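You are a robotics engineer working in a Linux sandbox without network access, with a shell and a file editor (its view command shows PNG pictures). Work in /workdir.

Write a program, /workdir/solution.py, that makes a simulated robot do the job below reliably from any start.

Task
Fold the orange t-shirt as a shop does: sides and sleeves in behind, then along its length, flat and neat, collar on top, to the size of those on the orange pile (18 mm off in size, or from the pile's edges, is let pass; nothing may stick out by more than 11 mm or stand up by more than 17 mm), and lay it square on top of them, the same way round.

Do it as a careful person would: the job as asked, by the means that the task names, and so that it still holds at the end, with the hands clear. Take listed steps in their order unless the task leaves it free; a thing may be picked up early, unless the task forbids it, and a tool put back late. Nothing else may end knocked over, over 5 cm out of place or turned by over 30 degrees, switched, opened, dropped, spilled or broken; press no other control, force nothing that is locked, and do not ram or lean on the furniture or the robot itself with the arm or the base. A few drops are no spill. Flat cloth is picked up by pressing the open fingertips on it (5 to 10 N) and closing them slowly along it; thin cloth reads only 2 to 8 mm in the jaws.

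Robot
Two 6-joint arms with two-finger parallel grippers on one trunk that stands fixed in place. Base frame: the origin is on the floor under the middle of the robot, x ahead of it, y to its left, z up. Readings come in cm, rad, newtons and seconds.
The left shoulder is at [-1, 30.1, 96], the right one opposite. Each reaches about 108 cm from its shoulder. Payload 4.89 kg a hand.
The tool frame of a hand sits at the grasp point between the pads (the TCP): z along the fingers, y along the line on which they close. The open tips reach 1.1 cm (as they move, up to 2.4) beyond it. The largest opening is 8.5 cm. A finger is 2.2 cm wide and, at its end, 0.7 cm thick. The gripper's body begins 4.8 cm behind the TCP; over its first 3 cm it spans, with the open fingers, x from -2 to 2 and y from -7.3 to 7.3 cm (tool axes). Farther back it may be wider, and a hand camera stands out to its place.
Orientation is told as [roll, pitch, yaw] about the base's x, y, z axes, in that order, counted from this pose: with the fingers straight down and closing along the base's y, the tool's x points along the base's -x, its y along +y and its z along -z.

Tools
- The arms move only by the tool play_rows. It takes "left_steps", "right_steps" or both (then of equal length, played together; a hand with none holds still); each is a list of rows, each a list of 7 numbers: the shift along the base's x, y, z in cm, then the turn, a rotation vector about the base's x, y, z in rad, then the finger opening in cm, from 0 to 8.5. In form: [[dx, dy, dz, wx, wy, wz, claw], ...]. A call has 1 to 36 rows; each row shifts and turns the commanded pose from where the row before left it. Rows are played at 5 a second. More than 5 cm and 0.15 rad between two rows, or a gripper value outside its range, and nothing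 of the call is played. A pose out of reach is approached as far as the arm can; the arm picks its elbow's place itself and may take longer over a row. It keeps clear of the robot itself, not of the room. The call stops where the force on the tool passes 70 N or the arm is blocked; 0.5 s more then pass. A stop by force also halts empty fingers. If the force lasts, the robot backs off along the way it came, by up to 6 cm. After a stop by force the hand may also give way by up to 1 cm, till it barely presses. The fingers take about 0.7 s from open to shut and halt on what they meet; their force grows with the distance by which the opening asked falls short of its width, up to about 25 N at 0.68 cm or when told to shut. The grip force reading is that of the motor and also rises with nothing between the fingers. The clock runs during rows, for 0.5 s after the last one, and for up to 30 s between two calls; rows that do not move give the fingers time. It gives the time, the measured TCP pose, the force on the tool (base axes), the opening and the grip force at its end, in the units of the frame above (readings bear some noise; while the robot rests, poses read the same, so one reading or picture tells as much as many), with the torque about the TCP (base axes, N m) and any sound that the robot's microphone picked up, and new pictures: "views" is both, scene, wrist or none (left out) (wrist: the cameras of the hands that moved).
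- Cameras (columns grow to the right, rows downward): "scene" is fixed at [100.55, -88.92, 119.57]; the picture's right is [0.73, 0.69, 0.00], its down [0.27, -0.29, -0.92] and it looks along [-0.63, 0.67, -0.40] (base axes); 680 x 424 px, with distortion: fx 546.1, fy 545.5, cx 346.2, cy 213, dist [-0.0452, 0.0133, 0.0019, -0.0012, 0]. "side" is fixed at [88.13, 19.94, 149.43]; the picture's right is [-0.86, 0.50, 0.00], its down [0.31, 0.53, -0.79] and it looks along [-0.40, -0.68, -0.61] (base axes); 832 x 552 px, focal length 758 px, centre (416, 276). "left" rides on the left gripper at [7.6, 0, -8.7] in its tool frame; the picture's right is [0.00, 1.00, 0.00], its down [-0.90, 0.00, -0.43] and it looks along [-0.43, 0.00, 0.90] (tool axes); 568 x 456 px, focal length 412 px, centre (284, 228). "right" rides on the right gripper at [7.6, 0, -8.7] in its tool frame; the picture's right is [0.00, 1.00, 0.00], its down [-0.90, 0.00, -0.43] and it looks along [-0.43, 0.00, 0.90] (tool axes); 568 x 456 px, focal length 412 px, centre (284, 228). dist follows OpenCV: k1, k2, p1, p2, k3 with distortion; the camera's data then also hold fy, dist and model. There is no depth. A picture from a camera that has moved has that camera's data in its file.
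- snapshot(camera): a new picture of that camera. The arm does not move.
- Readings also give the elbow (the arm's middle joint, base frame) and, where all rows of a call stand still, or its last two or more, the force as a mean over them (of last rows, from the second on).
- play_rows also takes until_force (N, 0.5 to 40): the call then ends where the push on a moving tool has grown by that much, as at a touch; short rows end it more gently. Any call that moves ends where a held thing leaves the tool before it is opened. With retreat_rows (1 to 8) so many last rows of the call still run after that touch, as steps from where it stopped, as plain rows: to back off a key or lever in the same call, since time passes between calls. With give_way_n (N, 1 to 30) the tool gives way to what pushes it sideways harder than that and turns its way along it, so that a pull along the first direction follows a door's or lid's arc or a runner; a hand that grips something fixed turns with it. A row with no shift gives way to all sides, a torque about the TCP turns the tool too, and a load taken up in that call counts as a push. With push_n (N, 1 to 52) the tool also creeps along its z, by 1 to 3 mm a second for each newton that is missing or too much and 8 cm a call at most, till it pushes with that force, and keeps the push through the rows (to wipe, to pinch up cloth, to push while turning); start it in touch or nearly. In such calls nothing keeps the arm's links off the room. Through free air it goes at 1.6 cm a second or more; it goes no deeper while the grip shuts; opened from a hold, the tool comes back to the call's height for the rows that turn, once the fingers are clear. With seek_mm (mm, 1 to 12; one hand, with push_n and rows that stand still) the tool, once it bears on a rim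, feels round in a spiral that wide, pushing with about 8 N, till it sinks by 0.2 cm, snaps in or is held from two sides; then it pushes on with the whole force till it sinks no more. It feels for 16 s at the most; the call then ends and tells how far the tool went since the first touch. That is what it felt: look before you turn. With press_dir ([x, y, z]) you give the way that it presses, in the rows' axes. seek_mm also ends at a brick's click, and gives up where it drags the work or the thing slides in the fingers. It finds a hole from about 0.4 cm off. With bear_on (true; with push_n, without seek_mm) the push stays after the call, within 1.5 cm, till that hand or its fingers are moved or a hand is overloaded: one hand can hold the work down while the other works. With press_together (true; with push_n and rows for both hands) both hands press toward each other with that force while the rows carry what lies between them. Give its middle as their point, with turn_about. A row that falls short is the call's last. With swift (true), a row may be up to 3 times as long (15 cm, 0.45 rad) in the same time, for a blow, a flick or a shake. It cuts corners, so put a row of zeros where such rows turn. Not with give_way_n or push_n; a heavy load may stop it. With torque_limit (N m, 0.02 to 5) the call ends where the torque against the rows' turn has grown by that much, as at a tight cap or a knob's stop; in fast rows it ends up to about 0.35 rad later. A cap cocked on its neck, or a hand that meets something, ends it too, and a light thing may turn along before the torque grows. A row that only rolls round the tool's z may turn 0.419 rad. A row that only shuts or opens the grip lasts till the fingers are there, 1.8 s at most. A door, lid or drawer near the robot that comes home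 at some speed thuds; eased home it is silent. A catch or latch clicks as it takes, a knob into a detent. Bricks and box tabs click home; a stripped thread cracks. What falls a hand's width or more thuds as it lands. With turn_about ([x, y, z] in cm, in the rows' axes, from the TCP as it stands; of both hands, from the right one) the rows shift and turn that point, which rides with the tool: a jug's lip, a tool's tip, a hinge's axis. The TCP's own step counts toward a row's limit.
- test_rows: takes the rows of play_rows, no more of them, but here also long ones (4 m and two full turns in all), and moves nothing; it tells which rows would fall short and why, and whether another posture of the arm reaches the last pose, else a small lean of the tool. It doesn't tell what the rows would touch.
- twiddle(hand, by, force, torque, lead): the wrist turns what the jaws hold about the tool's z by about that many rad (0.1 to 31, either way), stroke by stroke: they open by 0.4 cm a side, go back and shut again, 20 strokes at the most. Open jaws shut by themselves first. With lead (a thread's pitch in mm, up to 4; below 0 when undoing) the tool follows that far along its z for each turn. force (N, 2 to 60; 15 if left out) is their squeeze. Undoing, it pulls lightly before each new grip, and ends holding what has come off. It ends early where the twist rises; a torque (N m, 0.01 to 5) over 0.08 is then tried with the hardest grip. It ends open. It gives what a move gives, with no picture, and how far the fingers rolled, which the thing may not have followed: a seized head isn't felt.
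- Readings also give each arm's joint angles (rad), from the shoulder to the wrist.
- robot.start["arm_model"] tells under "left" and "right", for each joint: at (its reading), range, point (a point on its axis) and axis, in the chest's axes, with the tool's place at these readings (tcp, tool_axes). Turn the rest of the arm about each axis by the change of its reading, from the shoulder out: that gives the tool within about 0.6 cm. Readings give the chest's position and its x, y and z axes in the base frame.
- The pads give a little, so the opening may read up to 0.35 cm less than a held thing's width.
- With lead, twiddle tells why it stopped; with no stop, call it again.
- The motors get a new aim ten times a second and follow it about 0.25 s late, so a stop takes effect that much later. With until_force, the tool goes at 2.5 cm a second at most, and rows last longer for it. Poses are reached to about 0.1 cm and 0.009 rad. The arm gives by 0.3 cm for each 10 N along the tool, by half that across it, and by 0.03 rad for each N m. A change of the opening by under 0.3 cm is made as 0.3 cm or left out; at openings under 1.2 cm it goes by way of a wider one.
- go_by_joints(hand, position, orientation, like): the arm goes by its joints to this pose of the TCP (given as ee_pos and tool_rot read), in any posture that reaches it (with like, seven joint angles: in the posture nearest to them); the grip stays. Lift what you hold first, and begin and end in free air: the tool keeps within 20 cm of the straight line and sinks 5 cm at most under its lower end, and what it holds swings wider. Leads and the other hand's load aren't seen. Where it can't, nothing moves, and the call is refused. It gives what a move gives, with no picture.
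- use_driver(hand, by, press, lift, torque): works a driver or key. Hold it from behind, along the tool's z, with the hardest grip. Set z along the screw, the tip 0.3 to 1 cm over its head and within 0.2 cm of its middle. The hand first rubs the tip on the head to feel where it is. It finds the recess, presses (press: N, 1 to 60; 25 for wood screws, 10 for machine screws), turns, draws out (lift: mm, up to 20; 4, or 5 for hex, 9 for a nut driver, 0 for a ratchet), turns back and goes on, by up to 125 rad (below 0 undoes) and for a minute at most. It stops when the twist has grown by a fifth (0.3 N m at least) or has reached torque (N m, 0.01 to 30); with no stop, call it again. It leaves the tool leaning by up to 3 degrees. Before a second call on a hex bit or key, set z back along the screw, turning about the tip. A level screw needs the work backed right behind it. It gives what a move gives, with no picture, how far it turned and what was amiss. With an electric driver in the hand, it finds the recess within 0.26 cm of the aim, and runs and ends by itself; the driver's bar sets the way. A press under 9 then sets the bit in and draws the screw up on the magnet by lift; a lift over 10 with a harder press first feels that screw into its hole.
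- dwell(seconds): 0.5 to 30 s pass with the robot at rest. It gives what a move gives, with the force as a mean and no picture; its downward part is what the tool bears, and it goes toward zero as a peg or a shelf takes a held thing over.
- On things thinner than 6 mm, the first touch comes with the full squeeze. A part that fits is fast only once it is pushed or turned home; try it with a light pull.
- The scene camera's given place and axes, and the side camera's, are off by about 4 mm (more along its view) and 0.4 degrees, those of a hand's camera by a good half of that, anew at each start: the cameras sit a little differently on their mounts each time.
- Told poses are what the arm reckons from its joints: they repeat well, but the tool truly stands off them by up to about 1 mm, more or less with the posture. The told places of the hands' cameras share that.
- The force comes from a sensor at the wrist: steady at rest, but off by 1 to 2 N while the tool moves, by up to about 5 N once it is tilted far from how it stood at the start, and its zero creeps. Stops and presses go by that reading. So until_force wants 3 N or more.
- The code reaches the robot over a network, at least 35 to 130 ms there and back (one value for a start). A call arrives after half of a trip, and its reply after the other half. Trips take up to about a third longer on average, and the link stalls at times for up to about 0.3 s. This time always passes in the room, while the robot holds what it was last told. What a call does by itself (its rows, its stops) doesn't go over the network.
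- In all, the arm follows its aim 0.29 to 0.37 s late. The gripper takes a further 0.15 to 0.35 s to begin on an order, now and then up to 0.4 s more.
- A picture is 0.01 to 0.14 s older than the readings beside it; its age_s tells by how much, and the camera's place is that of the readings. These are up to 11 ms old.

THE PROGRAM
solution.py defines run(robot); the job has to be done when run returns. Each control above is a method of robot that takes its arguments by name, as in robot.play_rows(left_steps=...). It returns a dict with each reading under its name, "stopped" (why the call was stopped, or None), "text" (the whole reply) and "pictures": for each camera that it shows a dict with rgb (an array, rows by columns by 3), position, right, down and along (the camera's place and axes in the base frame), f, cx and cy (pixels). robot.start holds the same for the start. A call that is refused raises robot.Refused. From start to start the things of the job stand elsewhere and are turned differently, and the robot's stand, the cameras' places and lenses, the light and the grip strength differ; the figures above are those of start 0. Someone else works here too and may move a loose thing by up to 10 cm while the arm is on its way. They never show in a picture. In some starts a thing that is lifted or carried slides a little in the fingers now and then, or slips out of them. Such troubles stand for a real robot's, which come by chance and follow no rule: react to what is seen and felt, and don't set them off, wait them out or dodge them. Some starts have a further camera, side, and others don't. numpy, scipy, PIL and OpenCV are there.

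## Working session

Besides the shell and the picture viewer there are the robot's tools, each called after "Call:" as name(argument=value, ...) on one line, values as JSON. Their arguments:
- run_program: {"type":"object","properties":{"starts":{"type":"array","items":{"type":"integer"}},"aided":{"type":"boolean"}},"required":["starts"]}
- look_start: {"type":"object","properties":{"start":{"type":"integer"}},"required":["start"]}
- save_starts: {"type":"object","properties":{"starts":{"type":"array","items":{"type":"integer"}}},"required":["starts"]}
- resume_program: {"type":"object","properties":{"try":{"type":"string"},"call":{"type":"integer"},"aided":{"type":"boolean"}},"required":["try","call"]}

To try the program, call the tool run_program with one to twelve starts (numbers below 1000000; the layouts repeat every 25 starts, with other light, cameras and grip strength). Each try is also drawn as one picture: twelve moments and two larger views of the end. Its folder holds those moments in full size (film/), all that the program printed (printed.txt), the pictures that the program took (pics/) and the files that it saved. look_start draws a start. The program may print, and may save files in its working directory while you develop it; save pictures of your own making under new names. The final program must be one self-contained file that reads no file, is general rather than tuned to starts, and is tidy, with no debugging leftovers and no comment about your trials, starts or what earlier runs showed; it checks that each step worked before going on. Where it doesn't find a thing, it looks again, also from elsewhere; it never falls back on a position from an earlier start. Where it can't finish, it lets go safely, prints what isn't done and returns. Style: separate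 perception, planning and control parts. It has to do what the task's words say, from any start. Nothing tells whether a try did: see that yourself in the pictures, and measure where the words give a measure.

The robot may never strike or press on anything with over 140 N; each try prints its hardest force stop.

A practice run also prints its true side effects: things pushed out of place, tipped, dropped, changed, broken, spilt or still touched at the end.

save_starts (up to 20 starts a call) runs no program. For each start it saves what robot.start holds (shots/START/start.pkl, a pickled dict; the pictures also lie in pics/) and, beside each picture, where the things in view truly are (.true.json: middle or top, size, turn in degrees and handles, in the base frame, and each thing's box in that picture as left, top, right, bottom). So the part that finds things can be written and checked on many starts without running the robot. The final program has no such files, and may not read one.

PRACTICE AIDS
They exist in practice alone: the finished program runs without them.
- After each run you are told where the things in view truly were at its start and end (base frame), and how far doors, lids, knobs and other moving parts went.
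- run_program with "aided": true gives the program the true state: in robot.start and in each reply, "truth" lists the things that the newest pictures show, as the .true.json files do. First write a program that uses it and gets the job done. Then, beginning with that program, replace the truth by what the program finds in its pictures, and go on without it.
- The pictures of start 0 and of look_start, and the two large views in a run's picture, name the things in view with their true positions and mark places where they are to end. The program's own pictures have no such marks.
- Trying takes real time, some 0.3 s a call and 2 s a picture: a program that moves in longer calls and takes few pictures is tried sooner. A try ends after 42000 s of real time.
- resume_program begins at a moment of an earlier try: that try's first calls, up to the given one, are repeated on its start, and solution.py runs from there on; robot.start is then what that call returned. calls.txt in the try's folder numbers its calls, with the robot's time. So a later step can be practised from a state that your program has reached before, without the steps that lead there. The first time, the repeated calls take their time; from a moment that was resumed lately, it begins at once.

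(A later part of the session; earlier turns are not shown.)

View /workdir/view/m.jpg

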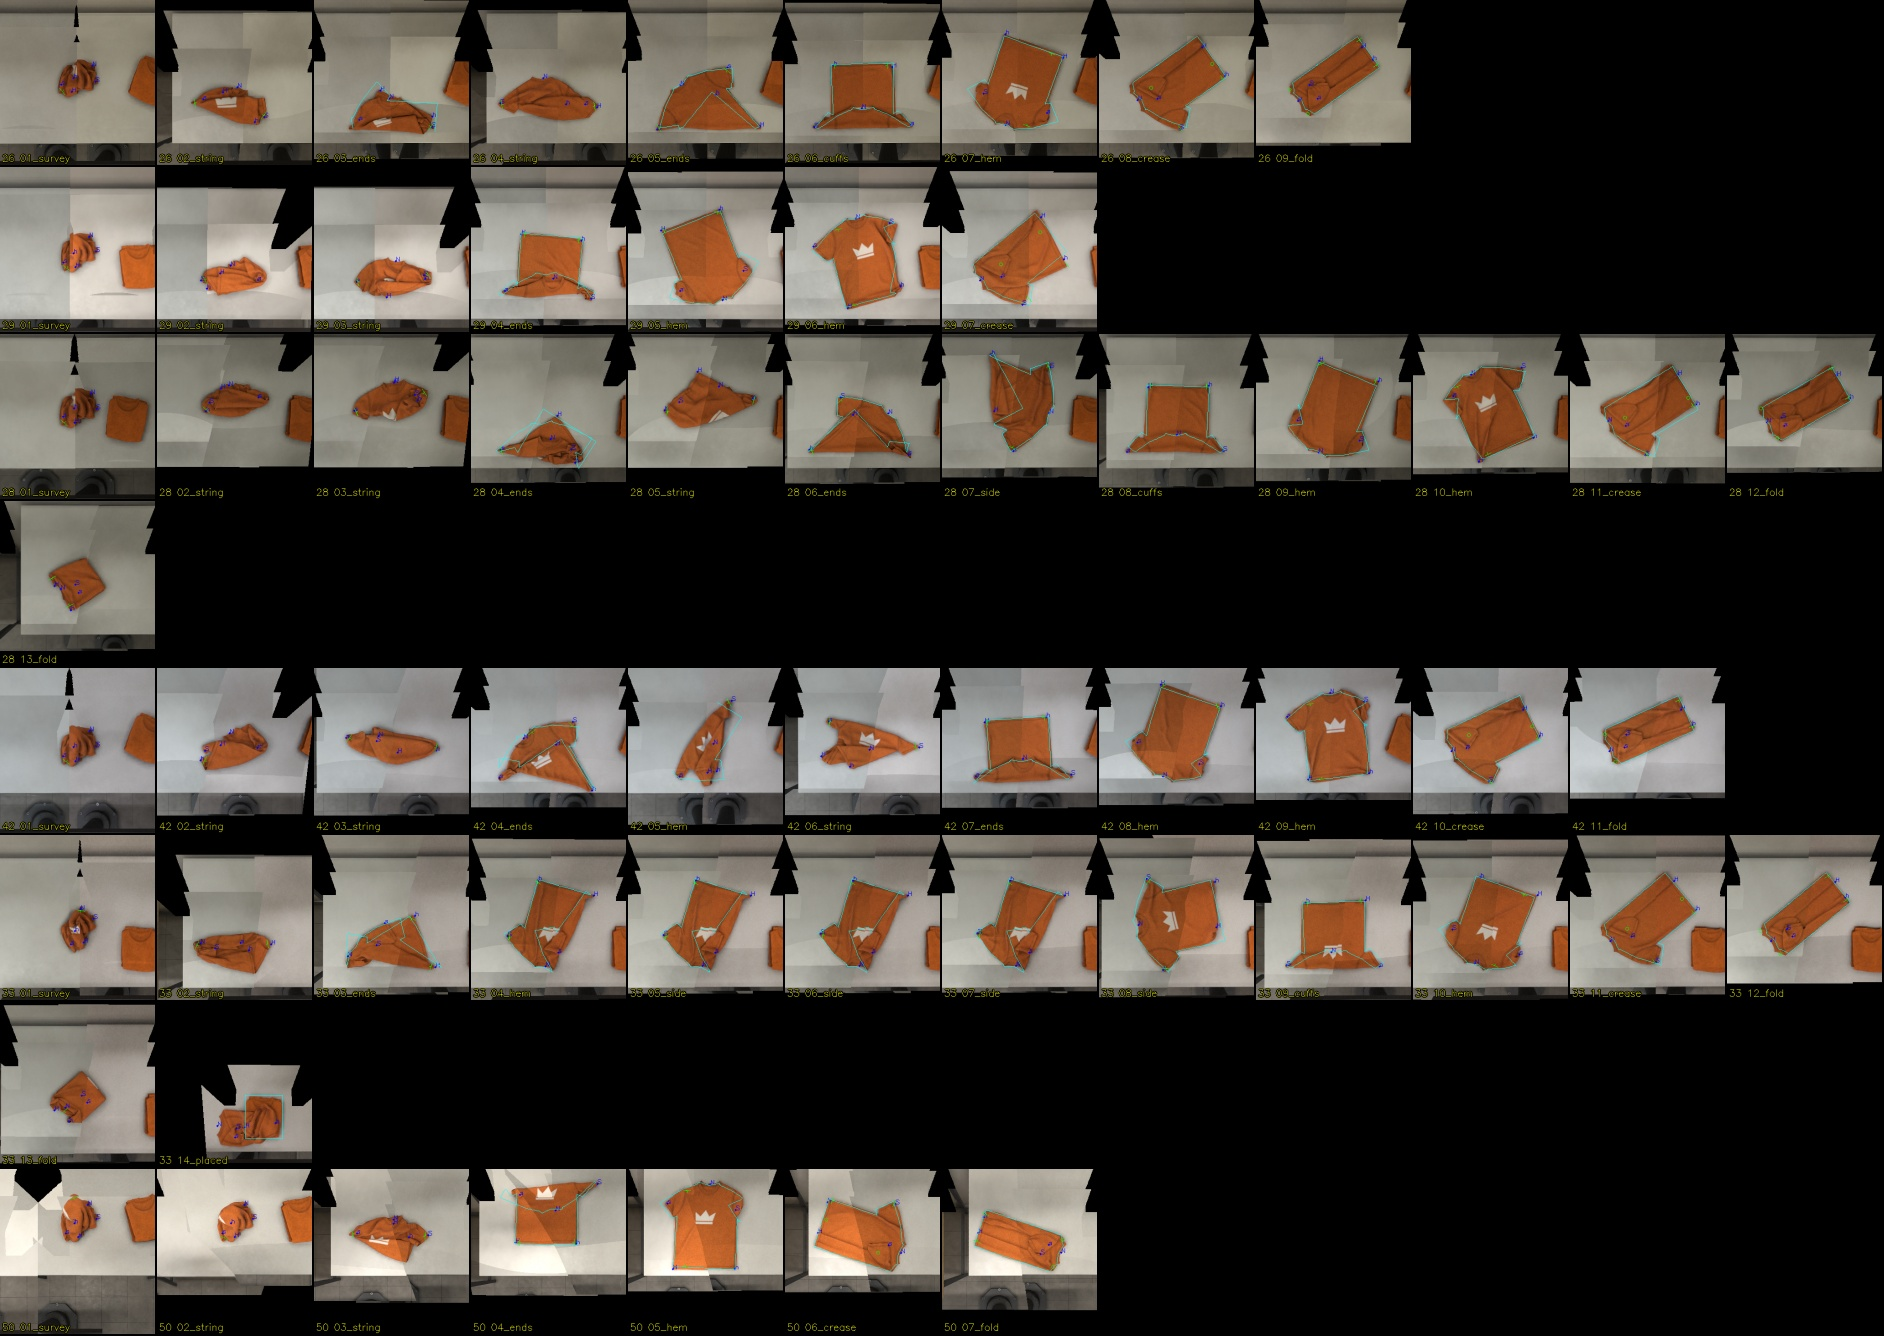

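```bash
cd /workdir && ls && ls runs | tail -12 && wc -l dev/*.py && cat dev/a_geom.py dev/p_plan.py
```

```text
__pycache__
build.sh
dev
old
pics
runs
shots
solution.py
start0
tools
view
010_start0
010_start1
010_start17
010_start3
010_start4
010_start8
011_start26
011_start28
011_start29
011_start33
011_start42
011_start50
   86 dev/a_geom.py
  243 dev/b2_shape.py
  111 dev/b_percep.py
  225 dev/c_control.py
   90 dev/d_job.py
   15 dev/e1.py
    5 dev/e2.py
  138 dev/e3.py
   54 dev/e4.py
   74 dev/e5.py
   24 dev/e6.py
   61 dev/e7.py
   62 dev/e8.py
  111 dev/job0.py
  120 dev/job1.py
   41 dev/lib0.py
  360 dev/p_plan.py
   93 dev/x_debug.py
 1913 total
"""Unfolds a heaped t-shirt, folds it as a shop does and lays it on the pile.

Lengths are in cm and angles in rad, in the robot's base frame.
"""
import functools
import itertools
from dataclasses import dataclass

import cv2
import numpy as np
from scipy import ndimage, optimize, stats
from scipy.spatial.transform import Rotation

HANDS = ("left", "right")
SIDE = {"left": 1, "right": -1}
UP = np.array([0.0, 0.0, 1.0])


class Mishap(Exception):
    """A step did not go as it should."""


class EmptyPinch(Mishap):
    """The fingers shut on nothing."""


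# ---------------------------------------------------------------- geometry
def unit(v):
    v = np.asarray(v, float)
    return v / np.maximum(np.linalg.norm(v, axis=-1, keepdims=True), 1e-9)


def normal_of(v):
    """The plane vector turned a quarter turn to the left."""
    return np.array([-v[1], v[0]])


def heading(angle):
    return np.stack([np.cos(angle), np.sin(angle)], -1)


def angle_of(v):
    return np.arctan2(v[..., 1], v[..., 0])


def wrap(angle, period=2 * np.pi):
    return (angle + period / 2) % period - period / 2


def distance(a, b):
    return np.linalg.norm(np.asarray(a) - b, axis=-1)


def at_height(xy, z):
    xy = np.asarray(xy, float)[..., :2]
    return np.concatenate([xy, np.broadcast_to(z, xy.shape[:-1])[..., None]], -1)


class Frame:
    """A place and a direction on the table: v runs along `up`, u to the left of it."""

    def __init__(self, origin, up):
        self.origin, self.up = np.array(origin, float), unit(up)
        self.side = normal_of(self.up)

    def direction(self, uv):
        uv = np.asarray(uv, float)
        return uv[..., :1] * self.side + uv[..., 1:] * self.up

    def world(self, uv):
        return self.origin + self.direction(uv)

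    def local(self, xy):
        offset = np.asarray(xy, float) - self.origin
        return np.stack([offset @ self.side, offset @ self.up], -1)


@dataclass
class Box:
    """A rectangle round the origin of a frame: width along u, length along v."""
    frame: Frame
    size: np.ndarray

    def outside(self, xy):
        """How far points lie outside it, below zero inside."""
        return (np.abs(self.frame.local(xy)) - self.size / 2).max(-1)


# ---------------------------------------------------------------- planning
ARM_BASE = {"left": np.array([6.0, 42.0]), "right": np.array([6.0, -42.0])}
SHOULDER_Z, ARM_LENGTH, WRIST_ASIDE, WRIST_AHEAD, TOOL_LENGTH = 96.0, 81.6, 13.4, 10.0, 24.2
TIP_LENGTH = 2.4
LEANS = np.array(sorted(np.arange(-0.7, 1.41, 0.05), key=abs))
NO_TILT = np.zeros(2)


def attitude(yaw=0.0, tilt=NO_TILT):
    """Tool turn: fingers down, yawed, then leaned so that they point along `tilt`, by its length."""
    return Rotation.from_rotvec([tilt[1], -tilt[0], 0]) * Rotation.from_rotvec(UP * yaw)


def finger_direction(tilt):
    lean = np.linalg.norm(tilt, axis=-1)
    return at_height(unit(tilt) * np.sin(lean)[..., None], -np.cos(lean))


def reach_margin(hand, tips, tilts):
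    """How many cm the arm has to spare with its shut fingertips at these places."""
    fingers = finger_direction(tilts)
    wrist = tips - (TOOL_LENGTH + TIP_LENGTH) * fingers - at_height(ARM_BASE[hand], SHOULDER_Z)
    radius = np.hypot(wrist[..., 0], wrist[..., 1])
    outward = at_height(heading(angle_of(wrist) + SIDE[hand] * np.arcsin(np.minimum(WRIST_ASIDE / radius, 1))), 0)
    joint = wrist - WRIST_AHEAD * unit(np.cross(np.cross(UP, outward), -fingers))
    span = np.hypot((joint * outward).sum(-1), joint[..., 2])
    return np.minimum(ARM_LENGTH - span, radius - np.interp(tips[..., 2], (95, 125), (27, 20)))


def easy_tilt(hand, tips, wanted=NO_TILT, spare=2.0):
    """The tilts nearest to the wanted one with which a hand gets to places, and the cm then lacking."""
    tips = np.asarray(tips, float)[..., None, :]
    tilts = wanted + LEANS[:, None] * unit(tips[..., :2] - ARM_BASE[hand])
    margins = np.minimum(reach_margin(hand, tips, tilts), spare)
    best = margins.argmax(-1)[..., None]
    return np.take_along_axis(tilts, best[..., None], -2)[..., 0, :], spare - np.take_along_axis(margins, best, -1)[..., 0]


def strain(hand, tips, lean_cost):
    """How awkward places are for a hand."""
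    tilts, lacking = easy_tilt(hand, tips)
    return lean_cost * np.linalg.norm(tilts, axis=-1) + 6 * lacking


def pair_strain(left, right, z):
    """How awkward it is to pinch at two places at once."""
    slant = np.abs(wrap(angle_of(left - right) - np.pi / 2))
    return (strain("left", at_height(left, z), 20) + strain("right", at_height(right, z), 20)
            + 8 * np.maximum(slant - 0.9, 0) ** 2 + 100 * np.maximum(slant - 1.65, 0))


def wrist_roll(hand, xy, yaw):
    """About how far a yaw takes the last joint from the middle of its range."""
    offset = np.asarray(xy) - ARM_BASE[hand]
    return yaw - angle_of(offset) - SIDE[hand] * np.arcsin(min(WRIST_ASIDE / np.linalg.norm(offset), 1))


@dataclass
class Table:
    z: float
    near: float
    far: float
    left: float


@dataclass
class Grasp:
    """A pinch at `xy` that raises a ridge of cloth. Along `sweep`, one finger comes to meet the other at xy."""
    xy: np.ndarray
    ridge: np.ndarray
    opening: float = 3.6
    thickness: float = 0.3
    sweep: tuple = (0.0, 0.0)


def tip_grasp(corner):
    """Takes a corner between the fingers, from both its sides."""
    return Grasp(corner.tip + 1.9 * corner.inward, corner.inward, 4.6)


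def edge_grasp(edge_point, inward, ridge, depth=2.4, thickness=0.3):
    """One finger pins the cloth and the other sweeps its edge up."""
    return Grasp(edge_point + depth * inward, ridge, depth + 1.3, thickness, inward)


def choose_yaws(grasps, ends):
    """The yaw for each pinch that suits the wrist, also where the hand ends (place, added yaw), cameras apart."""
    yaws = {}
    for hand, grasp in grasps.items():
        end, turn = ends[hand]
        apart = sum(unit(grasp.xy - g.xy) * 40 / max(distance(grasp.xy, g.xy), 10) for g in grasps.values())

        def cost(yaw):
            roll = max(abs(wrist_roll(hand, grasp.xy, yaw)), abs(wrist_roll(hand, end, yaw + turn)))
            return 0.3 * roll + 30 * max(roll - 2.8, 0) + heading(yaw) @ apart

        yaws[hand] = min(wrap(angle_of(grasp.ridge), np.pi) + np.pi * np.arange(-1, 2), key=cost)
    return yaws


@dataclass
class Hang:
    """How the shirt hangs from the hands; points are (toward the left hand, down).

    `sequels` lists the choices for what follows, each as pairs of points to pinch."""
    gap: float
    outline: np.ndarray
    sequels: np.ndarray = ()

    @property
    def depth(self):
        return self.outline[:, 1].max()


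def hang_between(left, right, sequels, slack):
    """The hang of the shirt from two of its points."""
    line = Frame((left + right) / 2, normal_of(right - left))

    def hung(points):
        local = line.local(points)
        return np.stack([local[..., 0], np.abs(local[..., 1])], -1)

    return Hang(distance(left, right) - slack, hung(OUTLINE), hung(np.array(sequels)))


ROUGH_HANG = Hang(56, np.array([(-28, 0), (28, 0), (-18, 36), (18, 36), (0, 38)]), np.array([[[(-26, 0), (26, 0)], [(-9, 33), (9, 33)]]]))
STRING_HANG = Hang(0, np.array([(-5, -2), (5, -2), (-13, 40), (13, 40), (-10, 54), (10, 54)]), np.array([[[(0, 0), (0, 52)]]]))
LAY_EXTRA, LAY_HEIGHT = 3.0, 1.3
FOLDED_SIZE = np.array([20.9, 23.8])


@dataclass
class Lay:
    """Where the hands end (their middle), the way they drag, and the way from the right one to the left."""
    end: np.ndarray
    drag: np.ndarray
    across: np.ndarray
    cost: float = 0.0
    level: float = 0.0


def choose_lay(hands, hang, ways, table, pile):
    """The best place to lay the shirt down. `ways` lists (angle of the drag, angle from right hand to left, cost)."""
    ends = np.stack(np.meshgrid(np.arange(table.near, table.far, 2.5), np.arange(pile.frame.origin[1], table.left, 3.0)), -1).reshape(-1, 2)
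    rim = np.vstack([hang.outline, (hang.outline + np.roll(hang.outline, 1, 0)) / 2, np.linspace((-0.5, 0), (0.5, 0), 6) * hang.gap])
    best = None
    for drag_angle, across_angle, cost in ways:
        drag, across = heading(drag_angle), heading(across_angle)

        def laid(points, ends):
            return ends[:, None] + points[:, :1] * across - points[:, 1:] * drag

        cloth = laid(rim, ends)
        room = np.min([cloth[..., 0] - table.near - 3, table.far - 8 - cloth[..., 0], table.left - 3 - cloth[..., 1],
                       pile.outside(cloth) - 6], axis=0).min(1)
        keep = np.argsort(-np.minimum(room, 0), kind="stable")[:max(40, (room > -3).sum())]
        costs = cost + 4 * np.maximum(-room[keep], 0) + 0.3 * np.maximum(6 - room[keep], 0)
        for hand in hands:
            low = ends[keep] + SIDE[hand] * across * hang.gap / 2
            costs += strain(hand, at_height(low, table.z + LAY_HEIGHT), 6)
            costs += strain(hand, at_height(low - (hang.depth + LAY_EXTRA) * drag, table.z + hang.depth + 2), 2)
        sequel_costs = []
        for sequel in hang.sequels:
            pairs = [laid(pair, ends[keep]).swapaxes(0, 1) for pair in sequel]
            sequel_costs.append(sum(np.minimum(pair_strain(a, b, table.z), pair_strain(b, a, table.z)) for a, b in pairs))
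        costs += 0.6 * np.min(sequel_costs, 0) + 0.1 * np.mean(sequel_costs, 0)
        if best is None or costs.min() < best.cost:
            best = Lay(ends[keep][costs.argmin()], drag, across, costs.min())
    return best


def pair_ways(senses, turns=np.arange(-60, 61, 10), best_turn=0):
    """Ways to lay with both hands, turned by degrees: sense -1 drags toward the robot, +1 away from it."""
    return [(turn + (np.pi if sense < 0 else 0), turn + np.pi / 2, 4 * (turn - np.radians(best_turn)) ** 2 + 0.5 * sense)
            for sense in senses for turn in np.radians(turns)]


def turning_sense(left, right, bulk):
    """The sense of the lay that turns a shirt over which is taken at two places, with its bulk at a third."""
    return 1 if normal_of(left - right) @ (bulk - right) < 0 else -1


@dataclass
class Move:
    """Take the shirt at these places, lift it over its middle till it hangs, and lay it down again."""
    name: str
    grasps: dict
    middle: np.ndarray
    hang: Hang
    lay: Lay

    @property
    def outcome(self):
        """About where the shirt's middle lies afterwards."""
        return self.lay.end - self.hang.depth / 2 * self.lay.drag


def pinch_strain(grasps, table):
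    overhang = sum(20 * max(table.near + 1 - g.xy[0], 0) for g in grasps.values())
    if len(grasps) == 2:
        return overhang + pair_strain(grasps["left"].xy, grasps["right"].xy, table.z)
    return overhang + sum(strain(hand, at_height(g.xy, table.z), 20) for hand, g in grasps.items())


def cheapest(options):
    """The choice with the least cost out of (cost, choice), or None."""
    return min(options, key=lambda option: option[0])[1] if options else None


def string_move(cloth, table, pile, held=None):
    """One hand lifts the shirt by a tip and draws it out along the table: its far end is then a corner."""
    ways = [(sign * np.pi / 2 + turn, turn, 8 * turn ** 2) for sign in (1, -1) for turn in (-0.3, 0, 0.3)]
    lays = {hand: choose_lay([hand], STRING_HANG, ways, table, pile) for hand in HANDS}
    origin = cloth.middle if held is None else held
    options = []
    for corner, hand in itertools.product(cloth.corners, HANDS):
        grasps = {hand: tip_grasp(corner)}
        cost = lays[hand].cost + pinch_strain(grasps, table) + 40 * corner.fill - 0.7 * distance(corner.tip, origin)
        options.append((cost, Move("string", grasps, cloth.middle, STRING_HANG, lays[hand])))
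    return cheapest(options)


def ends_move(cloth, table, pile):
    """Both hands take a drawn-out shirt by its ends; None if it is too short for that."""
    ends = cheapest([(25 * (a.fill + b.fill) - distance(a.tip, b.tip), (a, b)) for a, b in itertools.permutations(cloth.corners, 2)
                     if a.tip[1] > b.tip[1] + 15 and distance(a.tip, b.tip) > 39])
    if ends is None:
        return None
    lay = choose_lay(HANDS, ROUGH_HANG, pair_ways((-1, 1)), table, pile)
    return Move("ends", dict(zip(HANDS, map(tip_grasp, ends))), cloth.middle, ROUGH_HANG, lay)


def key_grasp(cloth, drape, key, partner):
    """The pinch at a hem or cuff corner of a drape and its doubt; None if the corner isn't laid bare."""
    expected = drape.place(key)
    inward = unit(drape.place(key + 3 * unit(SHIRT_MIDDLE + (0, 4) - key)) - expected)
    near_crease = abs(drape.beyond_crease(key)) < 5
    if not near_crease and outside_shirt(drape.mirrored(key[None]))[0] < 1.5:
        return None
    doubts = [(0.35 * distance(c.tip, expected) + 2 * (1 - c.inward @ inward) + 12 * max(c.fill - 0.27, 0), i)
              for i, c in enumerate(cloth.corners) if distance(c.tip, expected) < 9]
    if not doubts:
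        return None
    doubt, index = min(doubts)
    corner = cloth.corners[index]
    if near_crease or drape.match < 0.83 or doubt > 1.8 or key[1] > 0:
        return tip_grasp(corner), doubt
    ridge = unit(drape.place(key + unit(partner - key)) - expected)
    into = normal_of(ridge) * np.sign(normal_of(ridge) @ inward)
    along = corner.tip + 1.4 * ridge
    return edge_grasp(along + cloth.extent(Frame(along, into), 1, -1, 0, 0.8) * into, into, ridge, 2.0), doubt


CREASE_U = FOLDED_SIZE[0] / 2 + 0.2
HEM_PAIR, CUFF_PAIR = (HEM_CORNER, HEM_CORNER * MIRROR), (CUFF_CORNER, CUFF_CORNER * MIRROR)
CORNER_PAIRS = [
    ("hem", HEM_PAIR, 0.0, [[[(u, 1), (u, 43)]] for u in (CREASE_U, -CREASE_U)]),
    ("cuffs", CUFF_PAIR, 2.5, [[HEM_PAIR]]),
    ("side", (HEM_CORNER, CUFF_CORNER), 5.0, [[CUFF_PAIR]]),
    ("side", (HEM_CORNER * MIRROR, CUFF_CORNER * MIRROR), 5.0, [[CUFF_PAIR]]),
]


def corner_move(cloth, table, pile, shunned=()):
    """Both hands take two neighbouring corners, at best the hem's, to lay the shirt face up; None if none are seen."""
    flat, creased = cloth.drapes
    options = []
    for drape, (name, (a, b), cost, sequels) in itertools.product([flat, *creased], CORNER_PAIRS):
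        taken = [key_grasp(cloth, drape, a, b), key_grasp(cloth, drape, b, a)]
        if drape.match < 0.79 or None in taken or distance(taken[0][0].xy, taken[1][0].xy) < 17:
            continue
        if taken[0][0].xy[1] < taken[1][0].xy[1]:
            a, b, taken = b, a, taken[::-1]
        grasps = {"left": taken[0][0], "right": taken[1][0]}
        cost += 30 * (1 - drape.match) + 90 * (creased[0].match - drape.match) + taken[0][1] + taken[1][1]
        cost += 0.2 * pinch_strain(grasps, table) + 5 * shunned.count(name)
        senses, face_up = (-1, 1), cloth.face_up(drape)
        if face_up is not None and name == "hem":
            senses = (turning_sense(*drape.frame.world([a, b, SHIRT_MIDDLE])) * (-1 if face_up else 1),)
        options.append((cost, (name, grasps, hang_between(a, b, sequels, 2.5), senses)))
    if not options or min(option[0] for option in options) > 17:
        return None
    name, grasps, hang, senses = cheapest(options)
    return Move(name, grasps, cloth.middle, hang, choose_lay(HANDS, hang, pair_ways(senses), table, pile))


def crease_move(cloth, frame, table, pile):
    """Both hands take the flat shirt on the line of the first fold and turn it face down, collar toward the robot.

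    The side and its sleeve then lie folded in on its back."""
    options = []
    for u in (CREASE_U, -CREASE_U):
        hem, shoulder = np.array([u, cloth.extent(frame, 1, -1, u) + 1.4]), np.array([u, cloth.extent(frame, 1, 1, u) - 1.9])
        spots = np.sign(u) * np.arange(9, 16, 2)
        flaw = np.abs(cloth.profile(frame, 1, 1, spots) - shirt_top(spots)).mean()
        sequels = [[[key * (-np.sign(u), 1) for key in (HEM_CORNER, CUFF_CORNER)], [(8, 2), (-8, 2)], [(8, 42), (-8, 42)]]]
        for a, b, lean in ((hem, shoulder, -1), (shoulder, hem, 1)):
            grasps = {"left": Grasp(frame.world(a), -lean * frame.up), "right": Grasp(frame.world(b), lean * frame.up)}
            cost = pinch_strain(grasps, table) + 3 * flaw
            if pair_strain(frame.world(a), frame.world(b), table.z) > pair_strain(frame.world(b), frame.world(a), table.z) + 15:
                continue
            hang = hang_between(a, b, sequels, -0.3)
            ways = pair_ways([turning_sense(*frame.world([a, b, SHIRT_MIDDLE]))], lean * np.arange(20, 61, 5), lean * 40)
            lay = choose_lay(HANDS, hang, ways, table, pile)
            options.append((cost + lay.cost, Move("crease", grasps, cloth.middle, hang, lay)))
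    return cheapest(options)


@dataclass
class Fold:
    """Carry pinched edges over to their targets and let go at a height."""
    grasps: dict
    targets: dict
    height: float


def shared_fold(grasps, targets, height, table):
    """Gives two pinches and their targets to the hands that they suit."""
    def cost(order):
        return sum(pair_strain(*(places[i] for i in order), table.z) for places in ([g.xy for g in grasps], targets))

    order = min(((0, 1), (1, 0)), key=cost)
    return Fold({h: grasps[i] for h, i in zip(HANDS, order)}, {h: targets[i] for h, i in zip(HANDS, order)}, height)


def side_fold(cloth, frame, line, table):
    """Folds the side beyond u = line in, by its hem corner and its cuff."""
    sign = np.sign(line)
    hem_v = cloth.extent(frame, 1, -1, sign * 13.5) + 1.6
    local = frame.local(cloth.points)
    outward = sign * local[:, 0]
    edge_points = [(cloth.extent(frame, 0, sign, hem_v + 0.5), hem_v), (sign * outward.max(), local[outward > outward.max() - 1.5, 1].mean())]
    grasps = [edge_grasp(frame.world(p), -sign * frame.side, frame.up, depth) for p, depth in zip(edge_points, (2.0, 2.8))]
    targets = [frame.world((2 * line, 0) + frame.local(g.xy) * MIRROR) for g in grasps]
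    return shared_fold(grasps, targets, 1.5, table)


def length_fold(cloth, frame, table):
    """Folds the hem up to the shoulders."""
    line = cloth.extent(frame, 1, 1, 0, 8) - FOLDED_SIZE[1]
    grasps = []
    for sign in (1, -1):
        u = cloth.extent(frame, 0, sign, 3) - sign * 2.4
        grasps.append(edge_grasp(frame.world((u, cloth.extent(frame, 1, -1, u))), frame.up, frame.side, 2.6, 0.7))
    targets = [frame.world((0, 2 * line) - frame.local(g.xy) * MIRROR) for g in grasps]
    return shared_fold(grasps, targets, 2.2, table)


def turnover_move(cloth, package, goal, level):
    """Both hands take the folded shirt at its open end and lay it face up, with its middle and collar as in `goal`."""
    frame, grasps = package.frame, {}
    for hand in HANDS:
        u = -SIDE[hand] * (package.size[0] / 2 - 2.6)
        edge = frame.world((u, cloth.extent(frame, 1, 1, u)))
        grasps[hand] = edge_grasp(edge, -frame.up, SIDE[hand] * frame.side, 3.2, 1.2)
    held = frame.local([g.xy for g in grasps.values()]).mean(0)[1]
    hang = Hang(distance(grasps["left"].xy, grasps["right"].xy), np.array([(0, 0), (0, held + package.size[1] / 2)]))
    return Move("turnover", grasps, frame.origin, hang, Lay(goal.world((0, held)), goal.up, goal.side, level=level))
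```

```bash
cd /workdir && cat dev/c_control.py dev/d_job.py
```

```text
# ---------------------------------------------------------------- control
ROWS_PER_CALL, WIDE_OPEN, CLOSING_STEPS = 36, 8.5, 2


def tip_length(opening):
    """How far the fingertips reach beyond the TCP at an opening."""
    return TIP_LENGTH - (5.72 - np.sqrt(5.72 ** 2 - (opening / 2 - 0.49) ** 2))


class Arms:
    """Moves the two hands and keeps the newest readings."""

    def __init__(self, robot):
        self.robot = robot
        self.reading = dict(robot.start)
        self.grip = {h: 0.0 if self.reading[h + "_grip_force"] > 8 else min(self.opening(h), WIDE_OPEN) for h in HANDS}
        self.yaw = {h: self.reading[h + "_tool_rot"][2] for h in HANDS}

    def position(self, hand):
        return np.array(self.reading[hand + "_ee_pos"], float)

    def turn(self, hand):
        return Rotation.from_euler("xyz", self.reading[hand + "_tool_rot"])

    def tip(self, hand):
        return self.position(hand) + TIP_LENGTH * self.turn(hand).apply(-UP)

    def force(self, hand):
        return np.array(self.reading[hand + "_contact_force"], float)

    def opening(self, hand):
        return float(self.reading[hand + "_opening"])

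    def holds(self, hand):
        return self.grip[hand] == 0 and self.opening(hand) > 0.08

    def play(self, rows, **options):
        """Plays rows, given by hand; returns why they were stopped, or None."""
        count = len(next(iter(rows.values())))
        for first in range(0, count, ROWS_PER_CALL):
            steps = {h + "_steps": np.asarray(r, float)[first:first + ROWS_PER_CALL].tolist() for h, r in rows.items()}
            reply = self.robot.play_rows(**steps, **options)
            self.reading.update(reply)
            for hand in rows:
                self.grip[hand] = steps[hand + "_steps"][-1][6]
                self.yaw[hand] += wrap(self.present_yaw(hand) - self.yaw[hand] - np.sum(steps[hand + "_steps"], 0)[5]) \
                    + np.sum(steps[hand + "_steps"], 0)[5]
            if reply["stopped"]:
                return reply["stopped"]
        return None

    def present_yaw(self, hand):
        _, _, z, w = self.turn(hand).as_quat()
        return 2 * np.arctan2(z, w)

    def present_tilt(self, hand):
        swing = (self.turn(hand) * attitude(-self.present_yaw(hand))).as_rotvec()
        return np.array([-swing[1], swing[0]])

    def rows_along(self, routes, speed):
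        """Rows that take hands together through lists of (tip, yaw, tilt), easing in and out."""
        stops = {h: np.array([[*self.tip(h), self.yaw[h], *self.present_tilt(h)]]
                             + [[*tip, yaw, *easy_tilt(h, tip, tilt)[0]] for tip, yaw, tilt in route]) for h, route in routes.items()}
        legs = np.array([np.diff(s, axis=0) for s in stops.values()])
        spans = np.maximum(np.linalg.norm(legs[..., :3], axis=-1) / (speed / 5), np.linalg.norm(legs[..., 3:], axis=-1) / 0.135)
        marks = np.concatenate([[0], np.cumsum(spans.max(0) + 1e-3)])
        pace = np.ones(int(np.ceil(marks[-1] + 1)))
        pace[[0, -1]] = 0.5
        times = np.concatenate([[0], np.cumsum(pace)]) * marks[-1] / pace.sum()
        rows = {}
        for hand, table in stops.items():
            states = np.transpose([np.interp(times, marks, column) for column in table.T])
            places = states[:, :3] - TIP_LENGTH * finger_direction(states[:, 4:])
            turns = [attitude(state[3], state[4:]) for state in states]
            rows[hand] = [[*(q - p), *(b * a.inv()).as_rotvec(), self.grip[hand]]
                          for p, q, a, b in zip(places, places[1:], turns, turns[1:])]
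        return rows

    def travel(self, routes, speed=22.0):
        """Follows routes to their ends."""
        for _ in range(3):
            stopped = self.play(self.rows_along(routes, speed))
            if stopped:
                raise Mishap(stopped)
            if max(distance(self.tip(h), route[-1][0]) for h, route in routes.items()) < 1.0:
                return
            routes = {h: route[-1:] for h, route in routes.items()}
        if max(distance(self.tip(h), route[-1][0]) for h, route in routes.items()) > 5.0:
            raise Mishap("a place is out of reach")

    def picture(self, hand):
        return self.robot.snapshot(camera=hand)["pictures"][hand]


class Hands:
    """The things that the hands do with cloth."""

    def __init__(self, arms, table_z):
        self.arms, self.table_z = arms, table_z
        self.rest = {"left": np.array([44.0, max(arms.tip("left")[1], 20) + 18]), "right": np.array([44.0, arms.tip("right")[1] - 8])}

    def raised(self, hand, height=16.0):
        tip = self.arms.tip(hand)
        return at_height(tip, max(tip[2], self.table_z + height)), self.arms.yaw[hand], self.arms.present_tilt(hand)

    def make_way(self, hand):
        """Takes an idle hand out of the other's way."""
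        self.arms.travel({hand: [self.raised(hand), (at_height(self.rest[hand], self.table_z + 42), 0.0, NO_TILT)]})

    def photograph(self, places, aim):
        """Pictures from hands held above places, turned toward a line x = aim; also tipped forward if aim is None."""
        routes = {}
        for hand, place in places.items():
            self.arms.grip[hand] = WIDE_OPEN
            tip = np.array(place, float)
            while True:
                pitch = 0.445 - np.arctan2(aim - tip[0] + 4, tip[2] + 12 - self.table_z)
                if reach_margin(hand, tip, np.array([-pitch, 0])) > 2.2 or tip[0] < 38:
                    break
                tip -= (1.0, 0.0, 0.2)
            routes[hand] = [self.raised(hand), (tip, 0.0, np.array([-pitch, 0]))]
        self.arms.travel(routes)
        return [self.arms.picture(hand) for hand in places]

    def pinch(self, grasps, yaws, level=0.0, force=6.0):
        """Presses the open fingertips on the cloth and shuts them."""
        arms, routes, rows = self.arms, {}, {}
        for hand, grasp in grasps.items():
            arms.grip[hand] = grasp.opening
            sweep = at_height(grasp.sweep, 0)
            tilt = easy_tilt(hand, at_height(grasp.xy, self.table_z + level + 4))[0]
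            lower_finger = abs(attitude(yaws[hand], tilt).apply((0, 1, 0))[2]) * grasp.opening / 2
            tip = (at_height(grasp.xy, self.table_z + level + grasp.thickness + lower_finger) - sweep * grasp.opening / 2
                   + finger_direction(tilt) * (TIP_LENGTH - tip_length(grasp.opening)))
            routes[hand] = [(tip + height * UP, yaws[hand], tilt) for height in (14, 3, 0)]
            openings = np.array([grasp.opening, *np.linspace(grasp.opening, 1.4, CLOSING_STEPS + 1)[1:], 0, 0])
            rises = np.diff(tip_length(np.r_[openings[0], openings[:-1]]))
            rows[hand] = [[*(sweep * (wide - narrow) / 2 + UP * rise), 0, 0, 0, narrow]
                          for wide, narrow, rise in zip(openings, openings[1:], rises)]
        arms.travel(routes)
        for _ in range(3):
            arms.play({h: [[0, 0, 0, 0, 0, 0, g.opening]] * 3 for h, g in grasps.items()}, push_n=force)
            if min(arms.force(hand)[2] for hand in grasps) > force / 2:
                break
        arms.play(rows)
        if not all(arms.holds(hand) for hand in grasps):
            raise EmptyPinch("a pinch caught nothing")

    def release(self, hands, stroke=NO_TILT, opening=3.2):
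        """Opens, strokes the pinched edge down along `stroke` and rises."""
        push = at_height(stroke, 0) / 2
        rows = [[0, 0, 0.02, 0, 0, 0, opening]] * 4 + [[*(push * k + UP * rise), 0, 0, 0, opening]
                                                       for k, rise in ((1, 0.1), (1, 0.4), (0.5, 1.5), (0, 3), (0, 4))]
        self.arms.play({hand: rows for hand in hands})

    def put_down(self):
        """Lowers whatever is still held to the table and lets go."""
        arms = self.arms
        shut = [hand for hand in HANDS if arms.grip[hand] == 0]
        holding = [hand for hand in shut if arms.holds(hand) and arms.tip(hand)[2] > self.table_z + 12]
        if holding:
            arms.play(arms.rows_along({h: [(at_height(arms.tip(h), self.table_z + 10), arms.yaw[h], NO_TILT)] for h in holding}, 18))
        if shut:
            self.release(shut, opening=5.0)

    def stretch(self, across, most):
        """Parts the hands till the cloth between them is just taut, or to a gap of `most`; returns the gap."""
        arms = self.arms
        steps = int(np.ceil(most - distance(arms.tip("left"), arms.tip("right"))))
        if steps > 1:
            step = (most - distance(arms.tip("left"), arms.tip("right"))) / steps / 2
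            if arms.play({h: [[*(SIDE[h] * step * across), 0, 0, 0, 0, 0]] * steps for h in HANDS}, until_force=3.5):
                return distance(arms.tip("left"), arms.tip("right")) - 1.5
        return most

    def check_hold(self, hands):
        if not all(self.arms.holds(hand) for hand in hands):
            raise Mishap("the shirt slipped out")

    def hang_and_lay(self, move):
        """Lifts the shirt till it hangs free, then draws it down onto the table or the pile."""
        arms, grasps, hang, lay = self.arms, move.grasps, move.hang, move.lay
        pair = len(grasps) == 2
        line = grasps["left"].xy - grasps["right"].xy if pair else lay.across
        swing, gap = wrap(angle_of(lay.across) - angle_of(line)), np.linalg.norm(line) - 0.5 if pair else 0.0
        turns = {h: swing + wrap(angle_of(-SIDE[h] * line) - angle_of(g.ridge)) if pair
                 else wrap(angle_of(-lay.drag) - angle_of(g.ridge), np.pi) for h, g in grasps.items()}
        yaws = choose_yaws(grasps, {h: (lay.end + SIDE[h] * lay.across * hang.gap / 2, turns[h]) for h in grasps})
        self.pinch(grasps, yaws)

        def stop(hand, middle, height, share=1.0):
            place = middle + SIDE[hand] * gap / 2 * heading(angle_of(line) + share * swing)
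            return at_height(place, self.table_z + height), yaws[hand] + share * turns[hand], NO_TILT

        start, high = np.mean([g.xy for g in grasps.values()], 0), lay.level + hang.depth + 2
        top = lay.end - (hang.depth + LAY_EXTRA) * lay.drag
        path = [(start, 3.0, 0), (start + 0.6 * (move.middle - start), 0.55 * high, 0),
                (move.middle + 0.2 * (top - move.middle), high, 0.25), (top, high, 1)]
        arms.travel({h: [stop(h, *point) for point in path] for h in grasps})
        self.check_hold(grasps)
        if pair:
            gap = self.stretch(lay.across, hang.gap)
        thickness = max(g.thickness for g in grasps.values())
        path = [(hang.depth + LAY_EXTRA, hang.depth + 2), *((LAY_EXTRA + k * hang.depth, 1 + k * hang.depth) for k in (0.75, 0.5, 0.25)),
                (LAY_EXTRA + 1, 2.2 + thickness), (0, 1.0 + thickness)]
        arms.travel({h: [stop(h, lay.end - back * lay.drag, lay.level + height) for back, height in path] for h in grasps},
                    speed=19 if hang.depth > 30 else 12)
        self.check_hold(grasps)
        self.release(grasps, 1.5 * lay.drag, 2.9 + thickness)

    def fold_over(self, fold):
        """Carries pinched edges in an arc to their targets."""
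        grasps, targets = fold.grasps, fold.targets
        yaws = choose_yaws(grasps, {h: (targets[h], 0.0) for h in grasps})
        self.pinch(grasps, yaws)
        routes = {hand: [] for hand in grasps}
        for (hand, grasp), angle in itertools.product(grasps.items(), np.linspace(0, np.pi, 9)[1:]):
            share, radius = (1 - np.cos(angle)) / 2, distance(grasp.xy, targets[hand]) / 2
            height = fold.height * share + 0.75 * radius * np.sin(angle)
            routes[hand].append((at_height(grasp.xy + share * (targets[hand] - grasp.xy), self.table_z + height), yaws[hand], NO_TILT))
        self.arms.travel(routes, speed=16)
        self.check_hold(grasps)
        self.release(grasps, 1.5 * unit(sum(targets[h] - g.xy for h, g in grasps.items())))


# ---------------------------------------------------------------- the job
TABLE_Z, PILE_HEIGHT = 74.0, 4.1


class Job:
    def __init__(self, robot):
        self.arms = Arms(robot)
        self.hands = Hands(self.arms, TABLE_Z)
        self.table = self.pile = self.cloth = self.view = None

    def survey(self):
        lanes = {"left": max(self.arms.tip("left")[1], 20), "right": self.arms.tip("right")[1]}
        places = {hand: (42, y, TABLE_Z + 55) for hand, y in lanes.items()}
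        pictures = self.hands.photograph(places, 48) + self.hands.photograph(places, 76)
        self.view = TopView(pictures, TABLE_Z + 0.5)
        heap, pile = sorted(self.view.blobs(150)[:2], key=pile_likeness)
        near, far, left = table_bounds(self.view, points_of(heap).mean(0))
        near = near or 20.0
        self.table = Table(TABLE_Z, near, far or near + 70, left or lanes["left"] + 40)
        self.pile = box_round(pile)
        self.cloth = Cloth(self.view, heap)
        self.find_pile()

    def view_pile(self, height):
        x, y = self.pile.frame.origin
        pictures = self.hands.photograph({"right": (x - 2, y, TABLE_Z + 40)}, x)
        view = TopView(pictures, TABLE_Z + height)
        return view, min(view.blobs(150), key=lambda blob: distance(points_of(blob).mean(0), (x, y)))

    def find_pile(self):
        self.pile = folded_shirt_box(*self.view_pile(PILE_HEIGHT - 1))

    def look(self, middle, height=0.5):
        places = {hand: (middle[0] - 3, middle[1] + SIDE[hand] * 15, TABLE_Z + 48) for hand in HANDS}
        pictures = self.hands.photograph(places, middle[0] - 6) + self.hands.photograph(places, middle[0] + 10)
        self.view = TopView(pictures, TABLE_Z + height)
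        self.view.orange &= self.pile.outside(MAP_XY) > 3
        self.cloth = Cloth(self.view, self.view.blobs()[0])
        return self.cloth

    def perform(self, move, height=0.5):
        for hand in set(HANDS) - set(move.grasps):
            self.hands.make_way(hand)
        self.hands.hang_and_lay(move)
        self.look(move.outcome, height)

    def spread(self):
        """Takes the shirt up and lays it down again till it lies flat, face up."""
        moves = []
        for _ in range(12):
            cloth, table, pile = self.cloth, self.table, self.pile
            flat = cloth.flat_frame is not None
            if flat and cloth.face_up(cloth.drapes[0]):
                return
            if moves and moves[-1].name == "string":
                move = ends_move(cloth, table, pile) or string_move(cloth, table, pile, moves[-1].lay.end)
            else:
                move = corner_move(cloth, table, pile, [] if flat else [m.name for m in moves[-2:]]) or string_move(cloth, table, pile)
            try:
                self.perform(move)
                moves.append(move)
            except Mishap:
                self.hands.put_down()
                self.look(cloth.middle)
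        raise Mishap("the shirt would not lie flat")

    def locate(self, up, low, high):
        frame = self.cloth.locate(up, low, high)
        if self.cloth.match(frame, low, high) < 0.8:
            raise Mishap("a fold went wrong")
        return frame

    def fold_sides(self):
        """Folds both sides in behind; the shirt is left face down. Returns its frame."""
        move = crease_move(self.cloth, self.cloth.flat_frame, self.table, self.pile)
        self.perform(move, 0.7)
        up = move.lay.across * np.sign(-move.lay.across[0])
        half = FOLDED_SIZE[0] / 2
        sign = np.sign(move.lay.drag @ normal_of(up))
        frame = self.locate(up, *sorted((sign * half, -sign * np.inf)))
        self.hands.fold_over(side_fold(self.cloth, frame, -sign * half, self.table))
        self.look(frame.world(SHIRT_MIDDLE), 0.8)
        return self.locate(frame.up, -half, half)

    def fold_length(self, frame):
        self.hands.fold_over(length_fold(self.cloth, frame, self.table))
        self.look(frame.world((0, 35)), 1.2)
        return self.cloth.box(frame.up)
```

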